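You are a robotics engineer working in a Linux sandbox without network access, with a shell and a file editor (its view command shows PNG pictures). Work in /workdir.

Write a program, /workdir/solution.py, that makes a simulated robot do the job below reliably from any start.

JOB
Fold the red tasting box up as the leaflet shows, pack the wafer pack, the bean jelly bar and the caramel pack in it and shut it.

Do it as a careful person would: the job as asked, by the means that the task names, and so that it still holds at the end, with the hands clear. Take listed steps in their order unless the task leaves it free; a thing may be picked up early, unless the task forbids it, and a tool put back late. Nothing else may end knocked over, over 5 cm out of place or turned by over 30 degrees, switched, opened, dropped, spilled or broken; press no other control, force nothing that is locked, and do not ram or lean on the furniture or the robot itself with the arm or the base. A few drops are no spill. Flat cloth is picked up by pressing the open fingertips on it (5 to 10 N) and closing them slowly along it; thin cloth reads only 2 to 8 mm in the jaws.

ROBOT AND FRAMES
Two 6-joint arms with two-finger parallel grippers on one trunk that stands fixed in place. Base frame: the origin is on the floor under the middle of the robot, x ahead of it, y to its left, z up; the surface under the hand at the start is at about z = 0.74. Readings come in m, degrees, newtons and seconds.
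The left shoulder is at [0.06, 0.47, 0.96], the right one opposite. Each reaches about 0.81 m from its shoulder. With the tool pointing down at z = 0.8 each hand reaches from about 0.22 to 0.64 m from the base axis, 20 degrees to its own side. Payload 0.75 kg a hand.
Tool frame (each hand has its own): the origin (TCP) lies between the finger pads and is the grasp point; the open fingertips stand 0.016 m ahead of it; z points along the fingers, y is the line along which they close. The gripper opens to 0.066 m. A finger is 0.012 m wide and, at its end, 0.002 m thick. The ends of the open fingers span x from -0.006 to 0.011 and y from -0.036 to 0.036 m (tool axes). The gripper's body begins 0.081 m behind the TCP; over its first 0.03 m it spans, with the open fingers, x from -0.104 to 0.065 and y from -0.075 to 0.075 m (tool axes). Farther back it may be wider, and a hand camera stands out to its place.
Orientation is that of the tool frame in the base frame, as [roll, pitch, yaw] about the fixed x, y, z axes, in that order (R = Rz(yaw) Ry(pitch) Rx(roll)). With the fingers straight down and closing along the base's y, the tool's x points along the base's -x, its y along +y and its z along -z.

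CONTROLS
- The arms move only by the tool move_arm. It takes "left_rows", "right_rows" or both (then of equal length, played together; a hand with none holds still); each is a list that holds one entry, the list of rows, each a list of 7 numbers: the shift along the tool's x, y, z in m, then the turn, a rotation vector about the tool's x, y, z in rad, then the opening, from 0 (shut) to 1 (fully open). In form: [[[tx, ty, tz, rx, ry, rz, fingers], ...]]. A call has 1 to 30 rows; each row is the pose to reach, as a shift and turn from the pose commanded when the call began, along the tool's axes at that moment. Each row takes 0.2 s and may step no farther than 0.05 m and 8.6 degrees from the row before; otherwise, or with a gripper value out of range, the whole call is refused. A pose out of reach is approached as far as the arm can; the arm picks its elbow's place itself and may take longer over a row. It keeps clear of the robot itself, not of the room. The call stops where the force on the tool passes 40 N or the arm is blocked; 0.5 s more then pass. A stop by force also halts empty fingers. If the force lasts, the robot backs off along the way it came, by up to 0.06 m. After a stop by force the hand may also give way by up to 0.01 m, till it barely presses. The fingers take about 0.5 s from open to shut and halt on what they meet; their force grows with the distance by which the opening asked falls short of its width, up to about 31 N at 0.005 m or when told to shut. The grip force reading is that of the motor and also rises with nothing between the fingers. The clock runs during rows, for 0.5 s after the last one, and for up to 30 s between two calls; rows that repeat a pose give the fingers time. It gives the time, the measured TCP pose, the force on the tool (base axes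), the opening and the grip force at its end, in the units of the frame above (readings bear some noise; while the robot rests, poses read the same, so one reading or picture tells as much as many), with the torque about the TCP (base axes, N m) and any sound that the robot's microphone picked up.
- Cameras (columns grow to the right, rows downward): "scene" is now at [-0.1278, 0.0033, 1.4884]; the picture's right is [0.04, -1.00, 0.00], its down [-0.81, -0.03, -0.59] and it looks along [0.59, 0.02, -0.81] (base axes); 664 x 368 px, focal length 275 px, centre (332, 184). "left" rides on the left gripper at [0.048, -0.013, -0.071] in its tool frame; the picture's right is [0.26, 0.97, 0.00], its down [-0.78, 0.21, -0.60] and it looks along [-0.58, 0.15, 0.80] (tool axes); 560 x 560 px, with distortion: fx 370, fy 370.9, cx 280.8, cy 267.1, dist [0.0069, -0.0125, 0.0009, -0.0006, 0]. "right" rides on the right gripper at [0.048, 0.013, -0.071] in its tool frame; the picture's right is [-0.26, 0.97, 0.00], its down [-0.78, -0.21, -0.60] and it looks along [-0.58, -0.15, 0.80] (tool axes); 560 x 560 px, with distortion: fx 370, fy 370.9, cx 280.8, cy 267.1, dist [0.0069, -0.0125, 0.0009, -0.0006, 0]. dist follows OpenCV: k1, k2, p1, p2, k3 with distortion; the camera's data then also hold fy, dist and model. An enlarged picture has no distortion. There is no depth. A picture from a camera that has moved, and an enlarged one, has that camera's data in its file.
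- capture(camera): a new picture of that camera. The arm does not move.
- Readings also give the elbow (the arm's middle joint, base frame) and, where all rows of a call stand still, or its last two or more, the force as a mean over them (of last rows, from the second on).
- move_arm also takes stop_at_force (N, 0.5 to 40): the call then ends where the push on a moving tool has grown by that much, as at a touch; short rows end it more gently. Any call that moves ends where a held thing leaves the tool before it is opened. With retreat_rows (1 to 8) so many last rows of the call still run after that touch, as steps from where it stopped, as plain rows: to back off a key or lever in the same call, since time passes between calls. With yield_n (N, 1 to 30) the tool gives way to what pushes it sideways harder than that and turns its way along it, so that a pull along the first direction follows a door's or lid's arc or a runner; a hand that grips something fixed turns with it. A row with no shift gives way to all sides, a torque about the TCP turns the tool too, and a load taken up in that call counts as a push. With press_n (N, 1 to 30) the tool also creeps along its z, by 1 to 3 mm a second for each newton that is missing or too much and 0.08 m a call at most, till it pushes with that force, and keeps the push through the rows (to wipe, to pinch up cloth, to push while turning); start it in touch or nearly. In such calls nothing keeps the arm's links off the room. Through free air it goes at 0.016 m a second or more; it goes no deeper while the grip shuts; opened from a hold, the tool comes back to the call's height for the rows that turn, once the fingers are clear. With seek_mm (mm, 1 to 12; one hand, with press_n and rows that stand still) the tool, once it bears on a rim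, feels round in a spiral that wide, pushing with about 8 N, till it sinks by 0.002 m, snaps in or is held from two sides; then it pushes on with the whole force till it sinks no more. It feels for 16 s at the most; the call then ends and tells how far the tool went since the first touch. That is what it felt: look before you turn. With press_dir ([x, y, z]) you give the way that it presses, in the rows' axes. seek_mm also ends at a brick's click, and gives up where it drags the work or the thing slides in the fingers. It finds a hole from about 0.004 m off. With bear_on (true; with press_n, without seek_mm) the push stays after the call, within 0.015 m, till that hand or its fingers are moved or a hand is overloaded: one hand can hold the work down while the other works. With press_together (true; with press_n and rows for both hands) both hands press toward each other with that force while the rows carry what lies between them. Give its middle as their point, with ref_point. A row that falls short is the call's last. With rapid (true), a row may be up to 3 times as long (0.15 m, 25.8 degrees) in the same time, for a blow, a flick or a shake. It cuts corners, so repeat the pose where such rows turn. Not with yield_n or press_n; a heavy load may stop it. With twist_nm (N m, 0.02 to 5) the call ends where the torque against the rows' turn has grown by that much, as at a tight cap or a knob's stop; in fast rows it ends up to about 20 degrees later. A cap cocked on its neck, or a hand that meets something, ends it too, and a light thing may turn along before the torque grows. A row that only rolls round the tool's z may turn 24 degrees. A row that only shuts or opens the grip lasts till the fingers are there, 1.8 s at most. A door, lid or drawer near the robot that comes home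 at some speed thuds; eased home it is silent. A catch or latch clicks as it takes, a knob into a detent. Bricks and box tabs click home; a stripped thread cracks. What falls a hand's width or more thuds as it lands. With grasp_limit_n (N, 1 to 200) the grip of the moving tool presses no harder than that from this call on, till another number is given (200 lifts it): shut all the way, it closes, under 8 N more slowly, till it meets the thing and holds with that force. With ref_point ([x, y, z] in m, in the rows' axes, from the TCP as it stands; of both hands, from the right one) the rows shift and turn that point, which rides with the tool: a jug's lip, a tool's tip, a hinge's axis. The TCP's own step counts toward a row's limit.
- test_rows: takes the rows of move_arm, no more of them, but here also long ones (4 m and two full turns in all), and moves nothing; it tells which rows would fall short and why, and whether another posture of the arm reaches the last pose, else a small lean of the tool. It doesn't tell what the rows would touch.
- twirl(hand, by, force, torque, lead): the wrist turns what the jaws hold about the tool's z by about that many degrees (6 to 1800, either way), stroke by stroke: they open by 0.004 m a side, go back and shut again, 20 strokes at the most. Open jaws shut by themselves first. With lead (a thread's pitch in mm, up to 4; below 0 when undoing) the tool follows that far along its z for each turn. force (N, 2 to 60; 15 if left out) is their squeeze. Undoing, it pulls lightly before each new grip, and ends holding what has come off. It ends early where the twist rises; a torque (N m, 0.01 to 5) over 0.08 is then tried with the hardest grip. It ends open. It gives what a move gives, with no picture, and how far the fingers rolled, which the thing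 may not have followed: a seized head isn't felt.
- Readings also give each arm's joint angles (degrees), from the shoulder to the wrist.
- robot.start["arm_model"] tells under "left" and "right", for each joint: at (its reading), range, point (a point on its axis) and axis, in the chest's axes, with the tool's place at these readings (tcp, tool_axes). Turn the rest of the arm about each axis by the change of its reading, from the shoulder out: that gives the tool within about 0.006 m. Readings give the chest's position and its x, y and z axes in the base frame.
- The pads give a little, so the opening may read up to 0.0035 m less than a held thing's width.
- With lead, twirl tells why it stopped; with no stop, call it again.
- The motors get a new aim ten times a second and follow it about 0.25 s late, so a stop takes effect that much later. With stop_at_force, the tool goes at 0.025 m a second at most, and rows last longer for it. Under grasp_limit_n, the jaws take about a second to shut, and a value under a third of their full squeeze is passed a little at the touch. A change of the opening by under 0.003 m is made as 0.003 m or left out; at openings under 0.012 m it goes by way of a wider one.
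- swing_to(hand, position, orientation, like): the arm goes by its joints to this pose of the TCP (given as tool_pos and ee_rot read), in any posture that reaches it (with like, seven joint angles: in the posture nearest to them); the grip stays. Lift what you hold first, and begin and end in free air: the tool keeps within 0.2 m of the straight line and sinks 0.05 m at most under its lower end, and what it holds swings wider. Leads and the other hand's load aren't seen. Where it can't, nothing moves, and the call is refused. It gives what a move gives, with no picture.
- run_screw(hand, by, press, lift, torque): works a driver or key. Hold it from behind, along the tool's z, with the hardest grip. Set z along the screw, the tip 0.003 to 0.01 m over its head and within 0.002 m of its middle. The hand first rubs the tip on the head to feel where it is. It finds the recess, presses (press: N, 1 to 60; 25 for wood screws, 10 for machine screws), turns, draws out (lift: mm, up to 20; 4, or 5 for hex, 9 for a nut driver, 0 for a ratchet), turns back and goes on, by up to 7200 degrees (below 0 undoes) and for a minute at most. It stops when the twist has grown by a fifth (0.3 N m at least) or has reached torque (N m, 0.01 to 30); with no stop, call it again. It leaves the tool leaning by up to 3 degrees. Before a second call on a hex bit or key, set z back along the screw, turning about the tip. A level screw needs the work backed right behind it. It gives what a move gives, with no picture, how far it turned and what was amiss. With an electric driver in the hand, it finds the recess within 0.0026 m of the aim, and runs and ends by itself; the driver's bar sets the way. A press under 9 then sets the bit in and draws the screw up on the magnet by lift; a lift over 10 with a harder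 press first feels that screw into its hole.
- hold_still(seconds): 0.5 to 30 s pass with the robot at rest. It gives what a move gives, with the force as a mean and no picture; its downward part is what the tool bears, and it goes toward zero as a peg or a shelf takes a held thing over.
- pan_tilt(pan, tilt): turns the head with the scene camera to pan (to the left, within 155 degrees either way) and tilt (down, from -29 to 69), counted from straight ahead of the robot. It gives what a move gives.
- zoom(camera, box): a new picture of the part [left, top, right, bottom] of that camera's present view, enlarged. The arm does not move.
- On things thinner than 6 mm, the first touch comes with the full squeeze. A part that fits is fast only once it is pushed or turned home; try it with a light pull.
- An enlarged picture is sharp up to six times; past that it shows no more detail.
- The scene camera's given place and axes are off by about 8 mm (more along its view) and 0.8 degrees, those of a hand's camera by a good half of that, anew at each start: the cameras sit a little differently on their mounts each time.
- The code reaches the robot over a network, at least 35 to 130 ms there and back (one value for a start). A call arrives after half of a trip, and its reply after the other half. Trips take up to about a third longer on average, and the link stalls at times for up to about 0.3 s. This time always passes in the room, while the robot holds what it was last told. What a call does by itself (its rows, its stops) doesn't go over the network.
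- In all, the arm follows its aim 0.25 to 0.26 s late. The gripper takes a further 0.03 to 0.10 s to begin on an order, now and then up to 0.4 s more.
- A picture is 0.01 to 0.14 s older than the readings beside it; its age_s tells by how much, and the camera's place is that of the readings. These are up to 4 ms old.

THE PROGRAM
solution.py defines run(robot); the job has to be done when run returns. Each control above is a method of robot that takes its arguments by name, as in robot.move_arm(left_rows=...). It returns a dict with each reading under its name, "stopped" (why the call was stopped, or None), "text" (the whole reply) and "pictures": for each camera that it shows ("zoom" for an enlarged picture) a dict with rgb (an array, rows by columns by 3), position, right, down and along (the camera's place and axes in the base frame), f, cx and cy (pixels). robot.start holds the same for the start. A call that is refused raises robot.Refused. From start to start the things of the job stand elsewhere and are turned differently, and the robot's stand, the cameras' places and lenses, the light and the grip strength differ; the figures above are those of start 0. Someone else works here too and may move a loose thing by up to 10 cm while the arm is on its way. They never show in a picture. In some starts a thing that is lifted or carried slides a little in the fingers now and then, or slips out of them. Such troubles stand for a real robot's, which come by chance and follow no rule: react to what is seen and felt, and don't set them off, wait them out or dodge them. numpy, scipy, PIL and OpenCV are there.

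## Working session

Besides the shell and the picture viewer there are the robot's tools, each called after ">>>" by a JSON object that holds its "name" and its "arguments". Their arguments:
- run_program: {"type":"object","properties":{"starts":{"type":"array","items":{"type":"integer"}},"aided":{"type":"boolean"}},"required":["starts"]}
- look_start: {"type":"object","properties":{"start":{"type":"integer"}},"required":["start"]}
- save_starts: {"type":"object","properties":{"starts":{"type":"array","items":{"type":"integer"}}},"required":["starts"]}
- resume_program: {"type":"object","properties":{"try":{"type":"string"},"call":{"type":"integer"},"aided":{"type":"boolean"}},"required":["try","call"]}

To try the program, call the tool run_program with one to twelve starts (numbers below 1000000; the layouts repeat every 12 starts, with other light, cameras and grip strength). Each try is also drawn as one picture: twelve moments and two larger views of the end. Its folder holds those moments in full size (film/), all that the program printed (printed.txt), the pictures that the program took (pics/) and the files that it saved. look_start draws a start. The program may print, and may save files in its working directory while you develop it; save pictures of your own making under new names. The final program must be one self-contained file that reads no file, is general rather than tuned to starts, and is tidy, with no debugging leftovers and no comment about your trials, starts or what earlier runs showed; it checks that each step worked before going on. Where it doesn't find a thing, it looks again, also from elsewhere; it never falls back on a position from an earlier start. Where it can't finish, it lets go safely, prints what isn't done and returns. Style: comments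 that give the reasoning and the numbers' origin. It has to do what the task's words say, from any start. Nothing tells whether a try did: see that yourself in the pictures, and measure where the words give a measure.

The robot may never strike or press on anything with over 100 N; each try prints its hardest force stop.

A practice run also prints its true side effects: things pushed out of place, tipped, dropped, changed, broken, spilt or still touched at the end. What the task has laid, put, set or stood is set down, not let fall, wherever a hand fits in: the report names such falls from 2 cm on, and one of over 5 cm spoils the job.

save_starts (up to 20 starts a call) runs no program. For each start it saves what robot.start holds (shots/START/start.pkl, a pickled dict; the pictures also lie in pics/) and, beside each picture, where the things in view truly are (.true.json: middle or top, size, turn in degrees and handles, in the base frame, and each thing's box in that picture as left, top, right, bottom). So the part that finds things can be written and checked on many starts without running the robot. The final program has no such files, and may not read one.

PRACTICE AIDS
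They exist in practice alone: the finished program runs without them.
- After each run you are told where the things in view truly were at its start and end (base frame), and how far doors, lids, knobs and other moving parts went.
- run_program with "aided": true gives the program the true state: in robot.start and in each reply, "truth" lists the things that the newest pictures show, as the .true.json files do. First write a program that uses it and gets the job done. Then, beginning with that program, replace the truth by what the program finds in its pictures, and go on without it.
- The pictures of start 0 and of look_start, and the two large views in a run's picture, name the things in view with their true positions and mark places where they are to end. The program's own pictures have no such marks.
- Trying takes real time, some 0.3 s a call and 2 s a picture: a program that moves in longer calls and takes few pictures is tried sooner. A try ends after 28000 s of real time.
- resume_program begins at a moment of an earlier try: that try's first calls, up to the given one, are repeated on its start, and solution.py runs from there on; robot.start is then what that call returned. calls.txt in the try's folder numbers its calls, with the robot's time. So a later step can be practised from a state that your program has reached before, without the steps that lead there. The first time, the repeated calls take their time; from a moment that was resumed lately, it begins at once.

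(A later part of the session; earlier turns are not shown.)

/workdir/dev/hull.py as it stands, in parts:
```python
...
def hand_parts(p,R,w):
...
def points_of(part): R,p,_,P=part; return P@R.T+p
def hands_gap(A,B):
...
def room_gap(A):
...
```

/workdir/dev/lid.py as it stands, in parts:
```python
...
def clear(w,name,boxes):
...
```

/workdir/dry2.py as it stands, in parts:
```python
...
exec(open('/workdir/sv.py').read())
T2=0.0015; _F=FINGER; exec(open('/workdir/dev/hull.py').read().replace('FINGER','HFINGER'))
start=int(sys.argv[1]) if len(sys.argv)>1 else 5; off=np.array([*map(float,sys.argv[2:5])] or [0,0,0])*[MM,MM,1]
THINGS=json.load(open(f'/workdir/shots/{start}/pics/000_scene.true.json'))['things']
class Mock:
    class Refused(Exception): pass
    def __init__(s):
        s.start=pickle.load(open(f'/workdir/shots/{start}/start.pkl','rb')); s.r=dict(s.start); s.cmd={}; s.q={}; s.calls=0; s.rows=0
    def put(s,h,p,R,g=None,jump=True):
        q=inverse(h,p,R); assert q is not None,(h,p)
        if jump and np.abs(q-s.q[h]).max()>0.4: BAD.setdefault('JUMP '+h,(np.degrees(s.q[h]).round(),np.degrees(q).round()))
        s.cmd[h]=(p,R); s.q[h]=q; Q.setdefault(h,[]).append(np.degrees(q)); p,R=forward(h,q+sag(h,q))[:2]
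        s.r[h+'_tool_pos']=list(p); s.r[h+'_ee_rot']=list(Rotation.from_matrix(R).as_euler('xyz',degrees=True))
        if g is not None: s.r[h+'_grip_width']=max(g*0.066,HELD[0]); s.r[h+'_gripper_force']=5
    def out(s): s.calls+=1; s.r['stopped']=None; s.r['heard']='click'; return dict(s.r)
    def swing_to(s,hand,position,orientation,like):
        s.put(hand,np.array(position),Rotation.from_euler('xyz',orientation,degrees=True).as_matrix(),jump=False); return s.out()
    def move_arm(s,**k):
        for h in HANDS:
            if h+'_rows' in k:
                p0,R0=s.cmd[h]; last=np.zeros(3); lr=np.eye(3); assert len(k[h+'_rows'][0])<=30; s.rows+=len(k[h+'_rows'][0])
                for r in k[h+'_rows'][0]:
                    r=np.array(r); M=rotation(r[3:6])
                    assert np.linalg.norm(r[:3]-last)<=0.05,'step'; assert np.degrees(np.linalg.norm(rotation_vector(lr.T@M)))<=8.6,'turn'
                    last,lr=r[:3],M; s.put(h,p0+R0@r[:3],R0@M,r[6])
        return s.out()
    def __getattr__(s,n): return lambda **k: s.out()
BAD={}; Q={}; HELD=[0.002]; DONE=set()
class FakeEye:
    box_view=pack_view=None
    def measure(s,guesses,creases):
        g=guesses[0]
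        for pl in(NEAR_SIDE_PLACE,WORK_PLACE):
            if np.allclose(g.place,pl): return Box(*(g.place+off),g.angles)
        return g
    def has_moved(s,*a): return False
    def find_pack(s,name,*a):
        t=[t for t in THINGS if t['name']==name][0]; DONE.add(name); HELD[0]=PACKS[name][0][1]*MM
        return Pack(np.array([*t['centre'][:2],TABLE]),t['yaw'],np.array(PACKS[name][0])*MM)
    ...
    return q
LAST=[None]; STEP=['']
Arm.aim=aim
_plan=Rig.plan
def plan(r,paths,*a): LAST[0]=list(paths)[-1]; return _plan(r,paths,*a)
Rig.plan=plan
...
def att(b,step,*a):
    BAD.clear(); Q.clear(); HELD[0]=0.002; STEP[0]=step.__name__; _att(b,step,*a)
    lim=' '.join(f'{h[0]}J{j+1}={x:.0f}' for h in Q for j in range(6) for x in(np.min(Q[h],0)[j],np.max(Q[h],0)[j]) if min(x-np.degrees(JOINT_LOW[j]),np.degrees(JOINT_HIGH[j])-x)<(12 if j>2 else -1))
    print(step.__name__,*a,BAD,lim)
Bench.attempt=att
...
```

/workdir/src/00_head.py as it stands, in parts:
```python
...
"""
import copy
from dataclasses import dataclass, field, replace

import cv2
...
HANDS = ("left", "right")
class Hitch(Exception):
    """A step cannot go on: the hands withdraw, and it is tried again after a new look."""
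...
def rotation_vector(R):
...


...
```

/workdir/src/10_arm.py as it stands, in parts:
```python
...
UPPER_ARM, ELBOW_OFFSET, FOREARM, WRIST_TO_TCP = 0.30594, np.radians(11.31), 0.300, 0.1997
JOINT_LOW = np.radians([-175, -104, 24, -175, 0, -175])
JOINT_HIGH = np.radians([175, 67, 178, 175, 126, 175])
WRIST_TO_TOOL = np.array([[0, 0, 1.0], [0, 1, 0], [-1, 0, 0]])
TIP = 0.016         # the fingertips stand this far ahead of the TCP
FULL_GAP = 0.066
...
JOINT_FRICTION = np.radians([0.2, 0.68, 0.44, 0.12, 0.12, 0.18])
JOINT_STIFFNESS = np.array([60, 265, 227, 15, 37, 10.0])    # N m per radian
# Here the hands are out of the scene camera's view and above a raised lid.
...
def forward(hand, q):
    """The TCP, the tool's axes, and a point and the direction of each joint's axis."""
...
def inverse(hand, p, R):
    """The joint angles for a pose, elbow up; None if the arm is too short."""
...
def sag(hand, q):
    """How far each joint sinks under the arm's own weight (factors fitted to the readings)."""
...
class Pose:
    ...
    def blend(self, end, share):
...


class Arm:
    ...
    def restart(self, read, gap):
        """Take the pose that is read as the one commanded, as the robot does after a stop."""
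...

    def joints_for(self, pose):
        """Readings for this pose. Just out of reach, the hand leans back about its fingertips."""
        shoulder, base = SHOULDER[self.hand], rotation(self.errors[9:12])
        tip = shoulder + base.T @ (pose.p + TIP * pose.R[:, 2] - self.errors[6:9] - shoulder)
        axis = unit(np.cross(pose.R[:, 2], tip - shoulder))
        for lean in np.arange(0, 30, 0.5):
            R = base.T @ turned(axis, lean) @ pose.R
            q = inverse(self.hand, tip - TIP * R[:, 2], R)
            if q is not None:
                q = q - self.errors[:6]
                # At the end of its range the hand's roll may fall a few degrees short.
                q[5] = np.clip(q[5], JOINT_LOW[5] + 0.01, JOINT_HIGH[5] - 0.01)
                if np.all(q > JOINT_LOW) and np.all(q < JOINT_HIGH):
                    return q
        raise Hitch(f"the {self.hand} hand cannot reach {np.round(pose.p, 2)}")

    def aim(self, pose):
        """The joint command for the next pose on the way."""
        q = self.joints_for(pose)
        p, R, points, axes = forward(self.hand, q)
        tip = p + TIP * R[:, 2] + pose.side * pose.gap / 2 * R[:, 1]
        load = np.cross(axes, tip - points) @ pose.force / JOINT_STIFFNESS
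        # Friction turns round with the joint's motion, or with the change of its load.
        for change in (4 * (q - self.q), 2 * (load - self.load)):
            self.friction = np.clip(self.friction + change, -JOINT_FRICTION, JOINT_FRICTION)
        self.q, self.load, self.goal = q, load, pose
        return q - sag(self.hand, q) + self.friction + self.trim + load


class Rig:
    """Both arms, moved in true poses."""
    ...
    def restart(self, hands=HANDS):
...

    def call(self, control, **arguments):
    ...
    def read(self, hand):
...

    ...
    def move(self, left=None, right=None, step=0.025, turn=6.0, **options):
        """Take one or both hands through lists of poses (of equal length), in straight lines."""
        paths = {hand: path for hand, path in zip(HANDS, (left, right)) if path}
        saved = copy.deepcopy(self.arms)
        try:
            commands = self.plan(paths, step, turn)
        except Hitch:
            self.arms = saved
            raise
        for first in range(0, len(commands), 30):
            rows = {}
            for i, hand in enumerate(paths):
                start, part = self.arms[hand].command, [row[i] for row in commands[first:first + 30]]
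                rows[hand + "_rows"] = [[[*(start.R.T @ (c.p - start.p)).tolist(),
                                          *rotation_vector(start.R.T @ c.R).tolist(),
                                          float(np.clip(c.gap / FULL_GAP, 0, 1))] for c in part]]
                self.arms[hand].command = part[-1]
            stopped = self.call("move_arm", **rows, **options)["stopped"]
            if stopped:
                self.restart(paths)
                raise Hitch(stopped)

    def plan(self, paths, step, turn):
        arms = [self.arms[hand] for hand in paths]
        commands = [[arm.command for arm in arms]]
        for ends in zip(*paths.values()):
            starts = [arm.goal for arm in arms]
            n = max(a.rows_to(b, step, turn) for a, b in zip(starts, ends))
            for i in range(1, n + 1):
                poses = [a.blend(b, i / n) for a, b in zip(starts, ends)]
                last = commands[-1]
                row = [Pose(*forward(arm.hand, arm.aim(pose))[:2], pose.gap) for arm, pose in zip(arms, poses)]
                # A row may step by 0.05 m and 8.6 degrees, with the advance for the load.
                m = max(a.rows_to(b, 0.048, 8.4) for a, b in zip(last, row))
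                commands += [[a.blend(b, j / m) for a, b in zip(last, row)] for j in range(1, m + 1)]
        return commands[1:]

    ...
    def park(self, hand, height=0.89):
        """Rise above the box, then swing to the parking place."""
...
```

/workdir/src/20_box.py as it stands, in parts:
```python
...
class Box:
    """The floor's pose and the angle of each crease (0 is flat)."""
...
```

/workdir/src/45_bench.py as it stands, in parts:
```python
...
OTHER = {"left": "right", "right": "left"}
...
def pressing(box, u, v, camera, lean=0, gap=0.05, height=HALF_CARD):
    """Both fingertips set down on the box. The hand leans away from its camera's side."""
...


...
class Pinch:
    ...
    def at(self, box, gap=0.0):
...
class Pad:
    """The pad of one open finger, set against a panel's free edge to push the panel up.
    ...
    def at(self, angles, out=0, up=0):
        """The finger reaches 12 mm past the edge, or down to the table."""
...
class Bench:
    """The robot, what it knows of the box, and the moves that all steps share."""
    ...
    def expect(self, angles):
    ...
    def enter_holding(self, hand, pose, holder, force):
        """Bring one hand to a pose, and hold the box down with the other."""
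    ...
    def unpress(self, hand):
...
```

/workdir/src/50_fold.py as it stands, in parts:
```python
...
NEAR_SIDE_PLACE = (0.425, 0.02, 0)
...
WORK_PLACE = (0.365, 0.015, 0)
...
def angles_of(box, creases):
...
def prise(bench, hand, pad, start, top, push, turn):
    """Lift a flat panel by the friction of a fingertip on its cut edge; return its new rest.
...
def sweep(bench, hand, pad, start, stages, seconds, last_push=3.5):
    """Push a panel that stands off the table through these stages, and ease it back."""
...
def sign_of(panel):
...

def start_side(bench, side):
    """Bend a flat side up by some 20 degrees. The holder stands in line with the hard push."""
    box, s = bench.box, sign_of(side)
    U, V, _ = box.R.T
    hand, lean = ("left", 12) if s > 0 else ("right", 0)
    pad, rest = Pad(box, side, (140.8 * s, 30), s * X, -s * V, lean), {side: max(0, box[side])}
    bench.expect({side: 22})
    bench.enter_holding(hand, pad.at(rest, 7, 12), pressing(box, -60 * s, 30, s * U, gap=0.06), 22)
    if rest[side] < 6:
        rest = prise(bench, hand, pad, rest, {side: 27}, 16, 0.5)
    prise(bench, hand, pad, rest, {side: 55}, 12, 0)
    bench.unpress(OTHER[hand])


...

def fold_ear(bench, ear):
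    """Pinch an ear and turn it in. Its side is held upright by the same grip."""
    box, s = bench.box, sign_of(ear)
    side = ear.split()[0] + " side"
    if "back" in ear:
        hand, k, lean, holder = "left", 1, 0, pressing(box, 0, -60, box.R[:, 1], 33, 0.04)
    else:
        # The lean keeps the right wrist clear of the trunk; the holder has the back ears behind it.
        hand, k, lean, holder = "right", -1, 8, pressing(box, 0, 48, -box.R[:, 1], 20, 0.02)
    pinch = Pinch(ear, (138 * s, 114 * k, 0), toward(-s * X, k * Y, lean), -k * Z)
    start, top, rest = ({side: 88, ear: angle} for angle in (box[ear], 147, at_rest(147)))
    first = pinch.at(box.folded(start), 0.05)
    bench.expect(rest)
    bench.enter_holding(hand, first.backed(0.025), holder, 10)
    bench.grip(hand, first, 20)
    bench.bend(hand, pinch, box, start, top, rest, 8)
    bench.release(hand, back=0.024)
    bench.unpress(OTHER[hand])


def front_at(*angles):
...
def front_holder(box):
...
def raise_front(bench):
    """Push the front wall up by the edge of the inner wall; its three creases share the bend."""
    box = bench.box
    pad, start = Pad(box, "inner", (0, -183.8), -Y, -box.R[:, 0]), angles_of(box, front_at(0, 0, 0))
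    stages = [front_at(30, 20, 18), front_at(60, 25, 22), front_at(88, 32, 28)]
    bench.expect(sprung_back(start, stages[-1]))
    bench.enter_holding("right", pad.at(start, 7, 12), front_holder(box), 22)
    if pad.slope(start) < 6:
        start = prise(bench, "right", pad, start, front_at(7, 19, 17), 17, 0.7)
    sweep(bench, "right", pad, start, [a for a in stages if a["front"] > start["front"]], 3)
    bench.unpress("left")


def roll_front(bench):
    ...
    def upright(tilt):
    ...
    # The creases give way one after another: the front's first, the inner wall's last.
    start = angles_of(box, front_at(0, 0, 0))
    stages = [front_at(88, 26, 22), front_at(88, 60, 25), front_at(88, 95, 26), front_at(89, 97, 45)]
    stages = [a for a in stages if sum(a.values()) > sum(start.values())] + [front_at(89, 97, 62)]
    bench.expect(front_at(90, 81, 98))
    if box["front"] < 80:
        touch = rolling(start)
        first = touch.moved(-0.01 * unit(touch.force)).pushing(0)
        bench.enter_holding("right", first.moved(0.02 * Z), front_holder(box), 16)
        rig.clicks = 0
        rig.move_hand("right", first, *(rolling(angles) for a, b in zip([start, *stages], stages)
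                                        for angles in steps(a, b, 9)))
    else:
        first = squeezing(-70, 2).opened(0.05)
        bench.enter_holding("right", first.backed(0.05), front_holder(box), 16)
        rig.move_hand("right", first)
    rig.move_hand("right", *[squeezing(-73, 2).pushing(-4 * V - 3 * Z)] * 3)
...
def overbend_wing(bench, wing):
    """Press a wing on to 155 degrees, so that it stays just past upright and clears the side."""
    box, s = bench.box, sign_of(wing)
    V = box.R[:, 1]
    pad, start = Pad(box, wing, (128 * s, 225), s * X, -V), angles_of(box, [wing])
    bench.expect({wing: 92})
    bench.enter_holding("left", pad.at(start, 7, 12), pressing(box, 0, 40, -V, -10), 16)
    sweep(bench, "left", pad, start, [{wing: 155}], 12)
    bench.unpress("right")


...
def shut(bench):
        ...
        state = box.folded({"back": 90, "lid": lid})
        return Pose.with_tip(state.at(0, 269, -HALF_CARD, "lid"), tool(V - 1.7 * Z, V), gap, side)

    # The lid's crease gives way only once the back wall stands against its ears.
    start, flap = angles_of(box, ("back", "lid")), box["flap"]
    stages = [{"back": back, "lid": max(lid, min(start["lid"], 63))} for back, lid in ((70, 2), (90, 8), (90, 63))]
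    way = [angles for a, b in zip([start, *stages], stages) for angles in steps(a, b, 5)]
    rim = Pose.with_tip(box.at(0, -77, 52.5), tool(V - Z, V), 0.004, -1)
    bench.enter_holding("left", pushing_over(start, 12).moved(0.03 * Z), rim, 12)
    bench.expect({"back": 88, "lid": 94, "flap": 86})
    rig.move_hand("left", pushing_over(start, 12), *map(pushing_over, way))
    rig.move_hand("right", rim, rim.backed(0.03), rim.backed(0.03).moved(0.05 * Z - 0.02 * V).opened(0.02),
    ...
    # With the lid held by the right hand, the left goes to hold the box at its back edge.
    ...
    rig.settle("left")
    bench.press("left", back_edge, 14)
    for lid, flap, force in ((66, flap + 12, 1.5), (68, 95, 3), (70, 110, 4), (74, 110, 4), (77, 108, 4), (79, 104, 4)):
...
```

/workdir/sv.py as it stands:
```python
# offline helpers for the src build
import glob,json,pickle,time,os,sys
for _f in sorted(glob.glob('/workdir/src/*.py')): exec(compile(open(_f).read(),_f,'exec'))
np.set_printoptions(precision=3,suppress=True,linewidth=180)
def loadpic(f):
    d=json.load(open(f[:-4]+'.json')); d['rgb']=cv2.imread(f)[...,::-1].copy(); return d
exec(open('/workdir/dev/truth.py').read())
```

```bash
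cd /workdir; sed -n '/== shift/,/^## 147/p' runs/052*/log.txt | cut -c1-150 | head -48; sed -n '/^## 174/,/^## 188/p' runs/052*/log.txt | cut -c1-150; python3 - <<'EOF'
import pickle,numpy as np
np.set_printoptions(precision=1,suppress=True,linewidth=200)
M=pickle.load(open('runs/052_start5/marks.pkl','rb'))[103]
for h,e in M['errors'].items():
    e=np.array(e); print(h,np.degrees(e[:6]),e[6:9]*1000,np.degrees(e[9:12]),e[12:15]*1000,np.degrees(e[15:]))
print(np.array(M['eye'])*[1000,1000,1000,57,57,57])
EOF
cat dev/x5.py dev/c5.py
```

```text
== shift ((0.425, 0.02, 0),)
104 swing<enter L e0,0,0 w66.0 g0.0 F9 | 399,15,-6.0 
105 swing<enter R e-1,0,0 w66.0 g0.0 F11 | 399,15,-5.9 
106 enter<drag L e0,0,2 w20.1 g0.0 F4 R e-1,1,1 w20.4 g0.2 F4 | 399,15,-5.9 
107 window<has_moved | 399,15,-5.9 
108 drag<shift L e4,0,-1 w20.1 g0.0 F9 R e1,1,-2 w20.4 g0.0 F9 | 424,15,-1.8 
109 park<look L e2,1,-1 w20.1 g0.0 F5 | 424,15,-1.8 
110 swing<park L e0,-1,2 w20.1 g0.1 F8 | 424,15,-1.8 
111 park<look R e1,-1,-3 w20.4 g0.2 F10 | 424,15,-1.8 
112 swing<park R e-1,0,2 w20.4 g0.1 F7 | 423,15,-1.9 
113 window<zoom | 423,15,-1.9 
## 113 shift>427,21,-1.4  ERR +3.3,+6.3,+0.5
cpu 1
== start_side ('near side',)
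114 swing<enter L e-1,0,2 w20.1 g0.0 F19 | 424,15,-1.8 
115 swing<enter R e-1,-1,1 w20.4 g0.1 F14 | 424,15,-1.8 
116 enter<enter_holding L e-1,-1,0 w60.1 g0.2 F3 R e-2,0,0 w45.2 g0.0 F4 | 424,15,-1.8 
117 window<has_moved | 424,15,-1.8 
118 press<enter_holding L e-2,1,1 w59.2 g0.2 F25 | 424,15,-1.8 
119 braced<prise L e-2,1,1 w59.5 g0.1 F22 R e1,2,2 w48.0 g9.1 F19 | 424,15,-1.8  left hand out of reach, approached as far as the arm can: row 5 (row 
120 braced<prise L e-2,1,1 w59.5 g0.2 F22 R e-7,2,-14 w47.9 g9.0 F18 | 424,15,-1.8  right hand out of reach, approached as far as the arm can: row 1 (
121 wait<prise | 424,15,-1.7 
122 braced<prise L e-2,1,0 w59.8 g0.1 F25 R e1,7,0 w44.3 g0.0 F17 | 424,15,-1.7  right hand out of reach, approached as far as the arm can: row 4 (row
123 braced<prise L e-2,1,1 w60.0 g0.1 F12 R e-7,8,4 w45.1 g0.0 F6 | 424,15,-1.7  stopped: stopped in row 4 (right hand): the force on the tool passed 
124 release<withdraw L e5,-3,15 w66.0 g0.2 F22 | 424,15,-1.7 
125 release<withdraw R e1,5,13 w53.2 g0.0 F19 | 424,15,-1.7 
126 park<look L e2,-1,12 w66.0 g0.2 F20 | 424,15,-1.7 
127 swing<park L e0,0,2 w66.0 g0.0 F7 | 424,15,-1.7 
128 park<look R e2,1,11 w53.2 g0.0 F16 | 424,15,-1.7 
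129 swing<park R e-1,0,2 w53.2 g0.1 F8 | 424,15,-1.7 
130 window<zoom | 424,15,-1.7 
## 130 start_side>427,22,-1.4  ERR +2.6,+6.2,+0.3
cpu 5
== start_side ('near side',)
131 swing<enter L e0,0,1 w66.0 g0.2 F20 | 424,15,-1.7 
132 swing<enter R e-1,0,1 w53.2 g0.0 F16 | 424,15,-1.7 
133 enter<enter_holding L e0,0,2 w60.0 g0.0 F3 R e-2,0,2 w44.5 g0.0 F3 | 424,15,-1.7 
134 window<has_moved | 424,15,-1.7 
135 press<enter_holding L e-1,1,1 w59.3 g0.0 F28 | 424,15,-1.7 
136 braced<prise L e0,1,1 w59.4 g0.0 F30 R e1,0,2 w47.5 g9.4 F31 | 424,15,-1.7  left hand out of reach, approached as far as the arm can: row 5 (row 5
137 braced<prise L e0,2,1 w59.4 g0.1 F30 R e-6,1,-14 w47.5 g9.9 F29 | 424,16,-1.7  right hand out of reach, approached as far as the arm can: row 1 (r
138 wait<prise | 424,16,-1.7 
139 braced<prise L e2,2,0 w60.0 g0.0 F29 R e4,7,0 w43.6 g0.1 F17 | 426,17,-2.0  right hand out of reach, approached as far as the arm can: row 4 (row 
140 braced<prise L e1,2,1 w60.0 g0.1 F18 R e-4,9,4 w44.5 g0.1 F10 | 426,17,-2.1  stopped: stopped in row 4 (right hand): the force on the tool passed 
141 release<withdraw L e5,-3,10 w66.0 g0.2 F6 | 426,17,-2.1 
142 release<withdraw R e1,2,12 w52.6 g0.0 F20 | 426,17,-2.1 
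143 park<look L e0,1,11 w66.0 g0.1 F4 | 426,17,-2.1 
144 swing<park L e0,-1,2 w66.0 g0.1 F7 | 426,17,-2.1 
## 174 shift>427,21,-1.1  ERR +3.1,+6.5,+0.4
cpu 1
== start_side ('near side',)
175 swing<enter L e-1,0,1 w19.8 g0.0 F20 | 424,15,-1.4 
176 swing<enter R e-1,-1,0 w19.9 g0.1 F16 | 424,15,-1.4 
177 enter<enter_holding L e0,-1,2 w59.8 g0.1 F4 R e-1,-1,-2 w45.2 g0.0 F9 | 424,15,-1.4 
178 window<has_moved | 424,15,-1.4 
179 press<enter_holding L e-1,1,1 w59.0 g0.0 F24 | 424,15,-1.4 
180 braced<prise L e0,1,1 w59.1 g0.2 F37 R e2,1,3 w48.2 g9.6 F24 | 424,15,-1.4  left hand out of reach, approached as far as the arm can: row 4 (row 4
181 braced<prise L e-1,1,1 w59.8 g0.1 F10 R e-8,2,-14 w45.4 g0.8 F1 | 424,15,-1.5  stopped: stopped in row 2 (left hand): the arm was blocked (hand on
182 release<withdraw L e3,-3,11 w65.8 g0.1 F5 | 425,16,-1.4 
183 release<withdraw R e3,4,13 w53.2 g0.2 F21 | 425,17,-1.4 
184 park<look L e2,-2,13 w65.8 g0.0 F20 | 425,17,-1.4 
185 swing<park L e0,0,2 w65.8 g0.1 F7 | 425,17,-1.4 
186 park<look R e3,1,13 w53.2 g0.0 F17 | 425,17,-1.4 
187 swing<park R e-1,1,2 w53.2 g0.0 F7 | 425,16,-1.5 
188 window<zoom | 425,16,-1.5 
## 188 start_side>428,23,-1.1  ERR +3.1,+6.2,+0.4
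left [-0.   0.  -0.2  1.6  0.3 -0.9] [-0.3  1.3 -0.2] [-0.1  0.1 -0. ] [ 3.1  4.2 -3.5] [ 0.2 -0.  -0.1]
right [ 0.2  1.5 -0.8  1.3 -1.9  0.3] [-0.2 -1.7  4.6] [ 0.5 -0.4  0. ] [-0.8 -1.  -0.9] [ 0.2 -0.3  0. ]
[ 12.7   2.1 -13.3   0.6  -0.4  -0.3]
CAL={'left':[-0.72, 0.24, -0.3, 1.45, 0.29, -1.12, 1.64, 0.32, 0.23, -0.03, -0.1, -0.02, 2.59, 3.42, -2.89, 0.25, -0.11, -0.08],
'right':[-0.19, 0.7, -0.29, 1.3, -1.72, 0.39, -6.89, -2.85, -1.16, 0.37, -0.69, -0.01, -0.59, -0.75, -2.34, 0.17, -0.34, 0.02]}
Z=np.array([0,0,1.])
def setup(robot):
    g=Rig(robot)
    for h in HANDS: g.arm[h].cal=np.array(CAL[h]); g.arm[h].goal=g.pose(h)
    return g
def boxframe(g):
    for t in g.last['truth']:
        if t['name']=='red tasting box': g.c=np.array(t['centre'][:2]+[0.74]); g.B=rz(np.radians(t['yaw']))
    return lambda u,v,z: g.c+g.B@np.array([u,v,z])/1000
CAL={'left':[-0.72, 0.24, -0.3, 1.45, 0.29, -1.12, 1.64, 0.32, 0.23, -0.03, -0.1, -0.02, 2.59, 3.42, -2.89, 0.25, -0.11, -0.08],
'right':[-0.19, 0.7, -0.29, 1.3, -1.72, 0.39, -6.89, -2.85, -1.16, 0.37, -0.69, -0.01, -0.59, -0.75, -2.34, 0.17, -0.34, 0.02]}
```

```bash
cd /workdir; grep -E '^(119|120|122|123|181) ' runs/052*/log.txt | cut -c90-700; cat > /tmp/q.py <<'EOF'
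exec(open('/workdir/sv.py').read())
L=pickle.load(open(glob.glob(f'/workdir/runs/{sys.argv[1]}*')[0]+'/log.pkl','rb'))
for n,c,goal,r in L:
    if n in map(int,sys.argv[2:]):
        print(n,c,r['t'])
        for h in HANDS: print('  ',h,np.round(r[h+'_joint angles'],1),np.round(r[h+'_contact_force']),goal[h]['p'],goal[h]['force'])
EOF
python3 /tmp/q.py 052 118 119 120 122; ls -la --time-style=full-iso runs/052*/ | head -20
```

```text
d out of reach, approached as far as the arm can: row 5 (row 5: the arm would meet the other arm; short by 0.022 m and 2.0 degrees) right hand out of reach, approached as far as the arm can: row 5 (row 5: the arm would meet the other arm; short by 0.049 m and 5.0 degrees)
 hand out of reach, approached as far as the arm can: row 1 (row 1: the arm would meet the other arm; short by 0.009 m and 3.0 degrees)
nd out of reach, approached as far as the arm can: row 4 (row 4: the arm would meet the robot's body; short by 0.017 m and 1.0 degrees)
 stopped in row 4 (right hand): the force on the tool passed its limit at 40 N (the readings are from after the stop); the commanded pose is now the measured one
d: stopped in row 2 (left hand): the arm was blocked (hand on something outside); the commanded pose is now the measured one
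118 move_arm 133.2
   left [44.9 65.8  0.  37.7  0.9 73.9 42.4] [-6.  6. 24.] [0.487 0.049 0.759] [  0.   0. -22.]
   right [ 67.3  58.    0.   51.6  -7.1  70.3 160.6] [0. 0. 2.] [0.3   0.054 0.77 ] [0. 0. 0.]
119 move_arm 134.8
   left [44.6 66.1  0.  36.9  1.7 74.6 42. ] [ 5.  5. 21.] [0.487 0.049 0.759] [ -8.797   0.214 -22.   ]
   right [ 67.5  59.6   0.   50.4 -10.5  69.1 159.4] [-12.  14.   6.] [0.307 0.054 0.758] [15.995 -0.389 -4.   ]
120 move_arm 135.7
   left [44.5 66.2  0.  36.9  1.8 74.6 42. ] [ 5.  4. 21.] [0.487 0.049 0.759] [ -8.587   0.209 -22.   ]
   right [ 67.5  59.6   0.   50.5 -10.6  69.1 159.4] [-11.  12.   6.] [0.315 0.054 0.775] [15.613 -0.38  -4.591]
122 move_arm 141.7
   left [45.  66.6  0.  36.1  0.4 75.2 42.6] [-12.   6.  21.] [0.487 0.049 0.759] [  0.   0. -22.]
   right [ 69.7  57.2   0.   55.5 -15.4  63.8 165.7] [ 8.  1. 14.] [0.3   0.054 0.762] [0. 0. 0.]
total 2296
drwxr-xr-x  4 agent agent    4096 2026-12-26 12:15:53.224698628 +0000 .
drwxr-xr-x 55 agent agent    4096 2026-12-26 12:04:02.860672665 +0000 ..
-rw-r--r--  1 agent agent    4920 1970-01-01 00:00:00.000000000 +0000 calls.txt
drwxr-xr-x  2 agent agent    4096 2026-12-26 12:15:53.200698627 +0000 film
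-rw-r--r--  1 agent agent 1190603 1970-01-01 00:00:00.000000000 +0000 film.png
-rw-r--r--  1 agent agent 1019139 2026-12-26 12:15:30.564697800 +0000 log.pkl
-rw-r--r--  1 agent agent   18466 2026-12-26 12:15:30.560697800 +0000 log.txt
-rw-r--r--  1 agent agent    6837 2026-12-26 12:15:30.563629365 +0000 marks.pkl
drwxr-xr-x  2 agent agent    4096 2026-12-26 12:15:25.452877950 +0000 pics
-rw-r--r--  1 agent agent    2004 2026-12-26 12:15:30.556697800 +0000 printed.txt
-rw-r--r--  1 agent agent   81230 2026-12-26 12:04:02.867612035 +0000 solution.py
```

```bash
cd /workdir; cat > /tmp/c1.py <<'EOF'
exec(open('/workdir/sv.py').read())
T2=0.0015; exec(open('/workdir/dev/hull.py').read().replace('FINGER','HFINGER'))
src=open('/workdir/dry2.py').read(); exec(src[src.index('class Mock'):src.index('class FakeEye')]); start=5
M=pickle.load(open('/workdir/runs/052_start5/marks.pkl','rb'))[113]
m=Mock(); rig=Rig(m)
for h in HANDS: rig.arms[h].errors=np.array(M['errors'][h]); rig.park(h)
class E:
    box_view=None
    def has_moved(s,*a): return False
b=Bench(rig,E(),Box(*M['place'],M['angles']))
_plan=Rig.plan; n=[0]
def plan(r,paths,*a):
    c=_plan(r,paths,*a); n[0]+=1
    if len(paths)==2 and n[0]<7:
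        for i,row in enumerate(c):
            A=[hand_parts(p.p,p.R,p.gap) for p in row]
            print(n[0],i+1,row[0].p,row[1].p,'gap',round(1000*hands_gap(*A)),'plate',round(1000*room_gap(A[1])[1]),'minx',np.vstack([points_of(x) for x in A[1].values()])[:,0].min().round(3))
    return c
Rig.plan=plan
start_side(b,'near side')
EOF
python3 /tmp/c1.py; grep -h "robot's body\|other arm" runs/0[0-4]*/printed.txt | cut -c1-220 | head
```

```text
1 1 [0.476 0.051 0.883] [0.299 0.035 0.881] gap 44 plate 97 minx 0.21
1 2 [0.486 0.041 0.864] [0.306 0.049 0.862] gap 46 plate 78 minx 0.218
1 3 [0.488 0.04  0.835] [0.305 0.047 0.831] gap 50 plate 47 minx 0.217
1 4 [0.487 0.041 0.807] [0.305 0.047 0.804] gap 49 plate 39 minx 0.217
1 5 [0.486 0.042 0.774] [0.305 0.048 0.778] gap 47 plate 37 minx 0.217
3 1 [0.476 0.055 0.739] [0.312 0.056 0.782] gap 36 plate 43 minx 0.223
3 2 [0.476 0.055 0.739] [0.309 0.049 0.768] gap 35 plate 42 minx 0.222
3 3 [0.466 0.048 0.738] [0.337 0.046 0.779] gap 25 plate 65 minx 0.245
3 4 [0.457 0.042 0.737] [0.359 0.036 0.783] gap -2 plate 83 minx 0.263
3 5 [0.448 0.037 0.736] [0.381 0.027 0.786] gap -11 plate 101 minx 0.281
3 6 [0.439 0.031 0.735] [0.402 0.017 0.791] gap -32 plate 119 minx 0.299
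3 7 [0.43  0.026 0.734] [0.423 0.006 0.795] gap -34 plate 137 minx 0.317
4 1 [0.43  0.026 0.734] [0.427 0.005 0.804] gap -32 plate 144 minx 0.324
4 2 [0.429 0.026 0.734] [0.429 0.    0.797] gap -34 plate 151 minx 0.331
4 3 [0.431 0.027 0.735] [ 0.427 -0.001  0.794] gap -35 plate 154 minx 0.334
4 4 [0.434 0.029 0.735] [ 0.425 -0.001  0.793] gap -34 plate 158 minx 0.338
5 1 [0.451 0.036 0.739] [0.389 0.02  0.799] gap -29 plate 122 minx 0.302
5 2 [0.464 0.042 0.743] [0.358 0.037 0.798] gap 0 plate 92 minx 0.272
5 3 [0.478 0.049 0.748] [0.326 0.051 0.793] gap 31 plate 59 minx 0.239
5 4 [0.484 0.052 0.749] [0.304 0.057 0.792] gap 43 plate 40 minx 0.22
5 5 [0.484 0.052 0.749] [0.305 0.057 0.792] gap 45 plate 36 minx 0.215
6 1 [0.484 0.052 0.749] [0.312 0.055 0.782] gap 38 plate 43 minx 0.223
6 2 [0.484 0.052 0.749] [0.31  0.05  0.768] gap 39 plate 42 minx 0.222
6 3 [0.472 0.045 0.747] [0.332 0.048 0.778] gap 20 plate 61 minx 0.241
6 4 [0.457 0.038 0.742] [0.365 0.034 0.783] gap -8 plate 88 minx 0.268
6 5 [0.442 0.032 0.738] [0.398 0.02  0.79 ] gap -28 plate 116 minx 0.296
NOTE 29 right hand out of reach, approached as far as the arm can row 1 (row 1: the arm would meet the robot's body; short by 0.017 m and 1.0 degrees)
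NOTE 28 left hand out of reach, approached as far as the arm can row 3 (row 3: the arm would meet the robot's body; short by 0.021 m and 0.0 degrees)
NOTE 29 left hand out of reach, approached as far as the arm can row 1 (row 1: the arm would meet the robot's body; short by 0.027 m and 1.0 degrees)
NOTE 35 left hand out of reach, approached as far as the arm can row 1 (row 1: the arm would meet the robot's body; short by 0.023 m and 2.0 degrees)
NOTE 41 left hand out of reach, approached as far as the arm can row 1 (row 1: the arm would meet the robot's body; short by 0.025 m and 3.0 degrees)
NOTE 47 left hand out of reach, approached as far as the arm can row 1 (row 1: the arm would meet the robot's body; short by 0.025 m and 3.0 degrees)
NOTE 53 left hand out of reach, approached as far as the arm can row 1 (row 1: the arm would meet the robot's body; short by 0.027 m and 4.0 degrees)
NOTE 62 left hand out of reach, approached as far as the arm can row 3 (row 3: the arm would meet the robot's body; short by 0.019 m and 0.0 degrees)
NOTE 63 left hand out of reach, approached as far as the arm can row 1 (row 1: the arm would meet the robot's body; short by 0.024 m and 1.0 degrees)
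NOTE 69 left hand out of reach, approached as far as the arm can row 1 (row 1: the arm would meet the robot's body; short by 0.025 m and 2.0 degrees)
```

```bash
cd /workdir; cat > /tmp/k.py <<'EOF'
exec(open('/workdir/sv.py').read())
for run in ('032','033','034','036','039','042','043','044'):
  L=pickle.load(open(glob.glob(f'/workdir/runs/{run}*')[0]+'/log.pkl','rb')); out=run
  for h in HANDS:
    A=[];B=[]
    for n,c,cmd,r in L:
        if c!='move_arm' or h+'_tool_pos' not in r or r.get('stopped'): continue
        R=Rotation.from_euler('xyz',r[h+'_ee_rot'],degrees=True).as_matrix(); q=inverse(h,np.array(r[h+'_tool_pos']),R); qc=inverse(h,*cmd[h][0])
        if q is None or qc is None: continue
        p,_,pts,ax=forward(h,q); tau=-(np.cross(ax,p-pts)@r[h+'_contact_force']+ax@r[h+'_moment'])
        A.append(qc-q+sag(h,q)); B.append(tau)
    A=np.array(A);B=np.array(B)
    out+=f' {h[0]} '+' '.join(f'{np.polyfit(A[:,j],B[:,j],1)[0]:.0f}({np.corrcoef(A[:,j],B[:,j])[0,1]:.2f})' for j in range(6))
  print(out)
EOF
python3 /tmp/k.py
```

```text
032 l 84(0.97) 3(0.02) 196(0.91) 34(0.71) 58(0.19) 12(0.74) r 141(0.68) 256(0.97) 182(0.95) 53(0.80) -1(-0.04) 9(0.67)
033 l 85(0.93) 95(0.62) 193(0.96) 17(0.45) 77(0.38) 8(0.74) r 77(0.84) 206(0.98) 157(0.94) 53(0.77) 177(0.65) 22(0.79)
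034 l 83(0.97) 152(0.81) 226(0.90) 50(0.79) 134(0.52) 12(0.65) r 85(0.87) 210(0.95) 239(0.94) 50(0.93) 42(0.20) 15(0.71)
036 l 48(0.44) 196(0.97) 202(0.96) 37(0.88) 52(0.31) 5(0.18) r 75(0.98) 190(0.95) 178(0.73) 49(0.92) 149(0.70) 11(0.60)
039 l 76(0.90) 168(0.80) 245(0.89) 62(0.84) 89(0.39) 20(0.80) r -26(-0.28) 193(0.94) 187(0.93) 45(0.92) 82(0.52) 8(0.34)
042 l 10(0.16) 192(0.99) 208(0.94) 47(0.87) -61(-0.32) 14(0.43) r 76(0.90) 83(0.65) 205(0.84) 30(0.75) -85(-0.40) 9(0.57)
043 l 76(0.96) 92(0.57) 255(0.89) 52(0.94) 104(0.47) 20(0.75) r 66(0.70) 225(0.98) 209(0.94) 54(0.95) 82(0.74) 18(0.71)
044 l 73(0.99) 93(0.57) 194(0.90) 55(0.93) 93(0.54) 7(0.40) r 73(0.97) 225(0.95) 189(0.89) 54(0.96) 75(0.80) 17(0.59)
```

```bash
cd /workdir; python3 - <<'EOF'
p='/workdir/src/10_arm.py'; s=open(p).read()
s=s.replace('np.array([60, 265, 227, 15, 37, 10.0])','np.array([78, 215, 205, 50, 75, 13.0])')
s=s.replace('''        return q - sag(self.hand, q) + self.friction + self.trim + load
''','''        command = q - sag(self.hand, q) + self.friction + self.trim + load
        return np.clip(command, JOINT_LOW - JOINT_SPARE, JOINT_HIGH + JOINT_SPARE)
''')
s=s.replace('''JOINT_LOW = np.radians([-175, -104, 24, -175, 0, -175])
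JOINT_HIGH = np.radians([175, 67, 178, 175, 126, 175])
''','''# Poses keep 3 degrees inside the ranges (and the elbow bent), which leaves room to push.
JOINT_LOW = np.radians([-172, -101, 24, -172, 0, -172])
JOINT_HIGH = np.radians([172, 67, 175, 172, 123, 172])
JOINT_SPARE = np.radians(2.8)
''')
s=s.replace('JOINT_LOW[5] + 0.01, JOINT_HIGH[5] - 0.01)','JOINT_LOW[5], JOINT_HIGH[5])').replace('np.all(q > JOINT_LOW) and np.all(q < JOINT_HIGH)','np.all(q >= JOINT_LOW) and np.all(q <= JOINT_HIGH)')
old=s[s.index('        for first in range(0, len(commands), 30):'):s.index('    def plan(self')]
new='''        for first in range(0, len(commands), 30):
            self.send({hand: [row[i] for row in commands[first:first + 30]] for i, hand in enumerate(paths)}, options)

    def send(self, commands, options):
        rows, starts = {}, {hand: self.arms[hand].command for hand in commands}
        for hand, start in starts.items():
            rows[hand + "_rows"] = [[[*(start.R.T @ (c.p - start.p)).tolist(),
                                      *rotation_vector(start.R.T @ c.R).tolist(),
                                      float(np.clip(c.gap / FULL_GAP, 0, 1))] for c in commands[hand]]]
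            self.arms[hand].command = commands[hand][-1]
        reply = self.call("move_arm", **rows, **options)
        short = re.search(r"row (\\d+): ([^;]*); short by", reply["text"])
        if reply["stopped"] or short:
            self.restart(commands)
            if not reply["stopped"]:
                # The call has ended between that row and the one before.
                for hand, start in starts.items():
                    before, after = [start, *commands[hand]][int(short[1]) - 1:][:2]
                    self.arms[hand].command = before.blend(after, 0.5)
            raise Hitch(reply["stopped"] or short[2])

'''
s=s.replace(old,new); open(p,'w').write(s)
p='/workdir/src/00_head.py'; s=open(p).read(); s=s.replace('import copy\n','import copy\nimport re\n'); open(p,'w').write(s)

p='/workdir/src/50_fold.py'; s=open(p).read()
old=s[s.index('def start_side'):s.index('def fold_ear')]
new='''def side_hands(box, side, offset):
    """The hand that pushes a side, its pad, and the other hand's pose, `offset` mm off the push.

    The two hands lean apart, each toward its own shoulder.
    """
    s = sign_of(side)
    hand, v, camera = ("left", 40, -box.R[:, 1]) if s > 0 else ("right", 0, box.R[:, 1])
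    pad = Pad(box, side, (140.8 * s, v), s * X, camera, 12)
    return hand, pad, pressing(box, -25 * s, v - s * offset, -camera, 30)


def start_side(bench, side):
    """Bend a flat side up by some 20 degrees. The hard push would turn a box held far off its line."""
    hand, pad, holder = side_hands(bench.box, side, 15)
    rest = {side: max(0, bench.box[side])}
    bench.expect({side: 22})
    bench.enter_holding(hand, pad.at(rest, 7, 12), holder, 19)
    if rest[side] < 6:
        rest = prise(bench, hand, pad, rest, {side: 27}, 16, 0.5)
    prise(bench, hand, pad, rest, {side: 55}, 12, 0)
    bench.unpress(OTHER[hand])


def fold_side(bench, side):
    """Fold a side over as far as its ears let it, 142 degrees, so that it stays upright."""
    hand, pad, holder = side_hands(bench.box, side, 50)
    start = angles_of(bench.box, [side])
    bench.expect({side: 85})
    bench.enter_holding(hand, pad.at(start, 7, 12), holder, 16)
    sweep(bench, hand, pad, start, [{side: 148}], 25, last_push=8)
    bench.unpress(OTHER[hand])


'''
s=s.replace(old,new)
s=s.replace('front_holder(box), 22)','front_holder(box), 19)').replace('front_holder(box), 16)','front_holder(box), 14)').replace('front_at(7, 19, 17), 17, 0.7)','front_at(7, 19, 17), 16, 0.7)').replace('pressing(box, 0, 40, -V, -10), 16)','pressing(box, 0, 40, -V, -10), 14)').replace('back_edge, 14)','back_edge, 12)').replace('rim, 12)','rim, 10)')
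open(p,'w').write(s)
p='/workdir/dry2.py'; s=open(p).read()
s=s.replace("def plan(r,paths,*a): LAST[0]=list(paths)[-1]; return _plan(r,paths,*a)","""def plan(r,paths,*a):
    LAST[0]=list(paths)[-1]; c=_plan(r,paths,*a)
    for row in c:
        P={h:x.command for h,x in r.arms.items()}; P.update(zip(paths,row)); A={h:hand_parts(p.p,p.R,p.gap) for h,p in P.items()}
        for kk,x,lim in [('CMD',hands_gap(*A.values()),0.008)]+[('CMDplate',room_gap(A[h])[1],0.02) for h in paths]:
            if x<lim: BAD[kk]=min(BAD.get(kk,99),round(x*1000))
    return c""")
s=s.replace("s.r['stopped']=None;","s.r['stopped']=None; s.r['text']='';")
s=s.replace("    print(step.__name__,*a,BAD,lim)","    line=' '.join(map(str,(step.__name__,*a,{k:v for k,v in BAD.items() if '.f:' not in k or v<-4},lim)))\n    if line not in SAID and not line.endswith('{} '): SAID.add(line); print(line[:200])").replace("LAST=[None];","LAST=[None]; SAID=set();")
open(p,'w').write(s)
EOF
python3 dry2.py 5; python3 dry2.py 5 -8 -8 -1;  python3 dry2.py 5 8 8 1; python3 - <<'EOF'
import pickle
L=pickle.load(open('/workdir/runs/052_start5/log.pkl','rb'))
print([r for n,c,g,r in L if n==119][0].keys())
EOF
grep -n "^119" -A1 runs/052*/calls.txt | cut -c1-300
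```

```text
start_side near side {'CMD': 2} 
start_side far side {'CMD': -11} 
fold_ear near back ear {'CMDplate': 18, 'hands': 11} 
fold_ear near front ear {'CMDplate': 17} 
overbend_wing near wing {'CMDplate': 12} 
raise_back {'JUMP left': (array([-35.,  10., 139., -74.,  28., 122.]), array([-39.,   8., 136., -54.,  26.,  98.]))} lJ5=117 lJ6=169
The box is folded, packed and shut.
calls 306 rows 1575
start_side near side {'CMD': 0} 
start_side far side {'CMD': -11} 
fold_ear near back ear {'CMDplate': 18, 'hands': 11} 
fold_ear near front ear {'CMDplate': 16} 
overbend_wing near wing {'CMDplate': 8, 'plate l': 6} 
raise_back {'CMDplate': 19, 'JUMP left': (array([-36.,  10., 139., -74.,  28., 122.]), array([-40.,   8., 135., -54.,  26.,  98.]))} lJ5=118 lJ6=169
The box is folded, packed and shut.
calls 306 rows 1573
start_side near side {'CMD': 4} 
start_side far side {'CMD': -11} 
fold_ear near back ear {'hands': 11} 
overbend_wing near wing {'CMDplate': 14} 
raise_back {'JUMP left': (array([-33.,  10., 139., -74.,  28., 123.]), array([-37.,   7., 136., -54.,  26.,  99.]))} lJ5=116 lJ6=169
put_in bean jelly bar {'lean r': 1} 
The box is folded, packed and shut.
calls 306 rows 1575
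dict_keys(['stopped', 't', 'left_tool_pos', 'left_ee_rot', 'left_contact_force', 'left_moment', 'left_grip_width', 'left_gripper_force', 'left_joint angles', 'left_elbow', 'left hand out of reach, approached as far as the arm can', 'right_tool_pos', 'right_ee_rot', 'right_contact_force', 'right_moment', 'right_grip_width', 'right_gripper_force', 'right_joint angles', 'right_elbow', 'right hand out of reach, approached as far as the arm can', "left joints allow a turn about the tool's z of", "right joints allow a turn about the tool's z of", 'chest position', 'chest axes', 'head pan, tilt', 'truth'])
119:119 134.8 s move_arm
120-120 135.7 s move_arm
```

```bash
cd /workdir; python3 - <<'EOF'
p='/workdir/src/10_arm.py'; s=open(p).read()
s=s.replace('''        short = re.search(r"row (\\d+): ([^;]*); short by", reply["text"])
''','''        short = re.search(r"row (\\d+): ([^;)]*)", " ".join(reply[key] for key in reply if "out of reach" in key))
''')
open(p,'w').write(s)
EOF
cat > /tmp/c2.py <<'EOF'
exec(open('/workdir/sv.py').read())
T2=0.0015; exec(open('/workdir/dev/hull.py').read().replace('FINGER','HFINGER'))
src=open('/workdir/dry2.py').read(); exec(src[src.index('class Mock'):src.index('class FakeEye')]); start=5
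class E:
    box_view=None
    def has_moved(s,*a): return False
_plan=Rig.plan; G=[]
def plan(r,paths,*a):
    c=_plan(r,paths,*a)
    if len(paths)==2:
        for row in c[::1]: G.append(hands_gap(*[hand_parts(p.p,p.R,p.gap) for p in row]))
    return c
Rig.plan=plan
for side,place in (('near side',NEAR_SIDE_PLACE),('far side',WORK_PLACE)):
  for lean,hl,u,off in ((12,30,25,30),(20,30,25,15),(20,30,25,25),(12,35,25,15),(12,30,40,15),(20,33,35,15),(15,33,35,25)):
    def side_hands(box, side, offset):
        s = sign_of(side)
        hand, v, camera = ("left", 40, -box.R[:, 1]) if s > 0 else ("right", 0, box.R[:, 1])
        return hand, Pad(box, side, (140.8 * s, v), s * X, camera, lean), pressing(box, -u * s, v - s * off, -camera, hl, 0.04)
    m=Mock(); rig=Rig(m); G.clear()
    for h in HANDS: rig.park(h)
    start_side(Bench(rig,E(),Box(*place)),side); print(side,lean,hl,u,off,round(1000*min(G)),[np.max(Q[h],0)[1].round() for h in Q]); Q.clear()
EOF
python3 /tmp/c2.py
```

```text
near side 12 30 25 30 14 [np.float64(50.0), np.float64(47.0)]
near side 20 30 25 15 4 [np.float64(51.0), np.float64(43.0)]
near side 20 30 25 25 11 [np.float64(50.0), np.float64(43.0)]
near side 12 35 25 15 10 [np.float64(51.0), np.float64(47.0)]
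near side 12 30 40 15 4 [np.float64(53.0), np.float64(47.0)]
near side 20 33 35 15 9 [np.float64(52.0), np.float64(43.0)]
near side 15 33 35 25 15 [np.float64(51.0), np.float64(45.0)]
far side 12 30 25 30 -4 [np.float64(63.0), np.float64(46.0)]
far side 20 30 25 15 -6 [np.float64(58.0), np.float64(48.0)]
far side 20 30 25 25 1 [np.float64(58.0), np.float64(47.0)]
far side 12 35 25 15 -7 [np.float64(63.0), np.float64(47.0)]
far side 12 30 40 15 -4 [np.float64(63.0), np.float64(47.0)]
far side 20 33 35 15 1 [np.float64(58.0), np.float64(47.0)]
far side 15 33 35 25 2 [np.float64(61.0), np.float64(46.0)]
```

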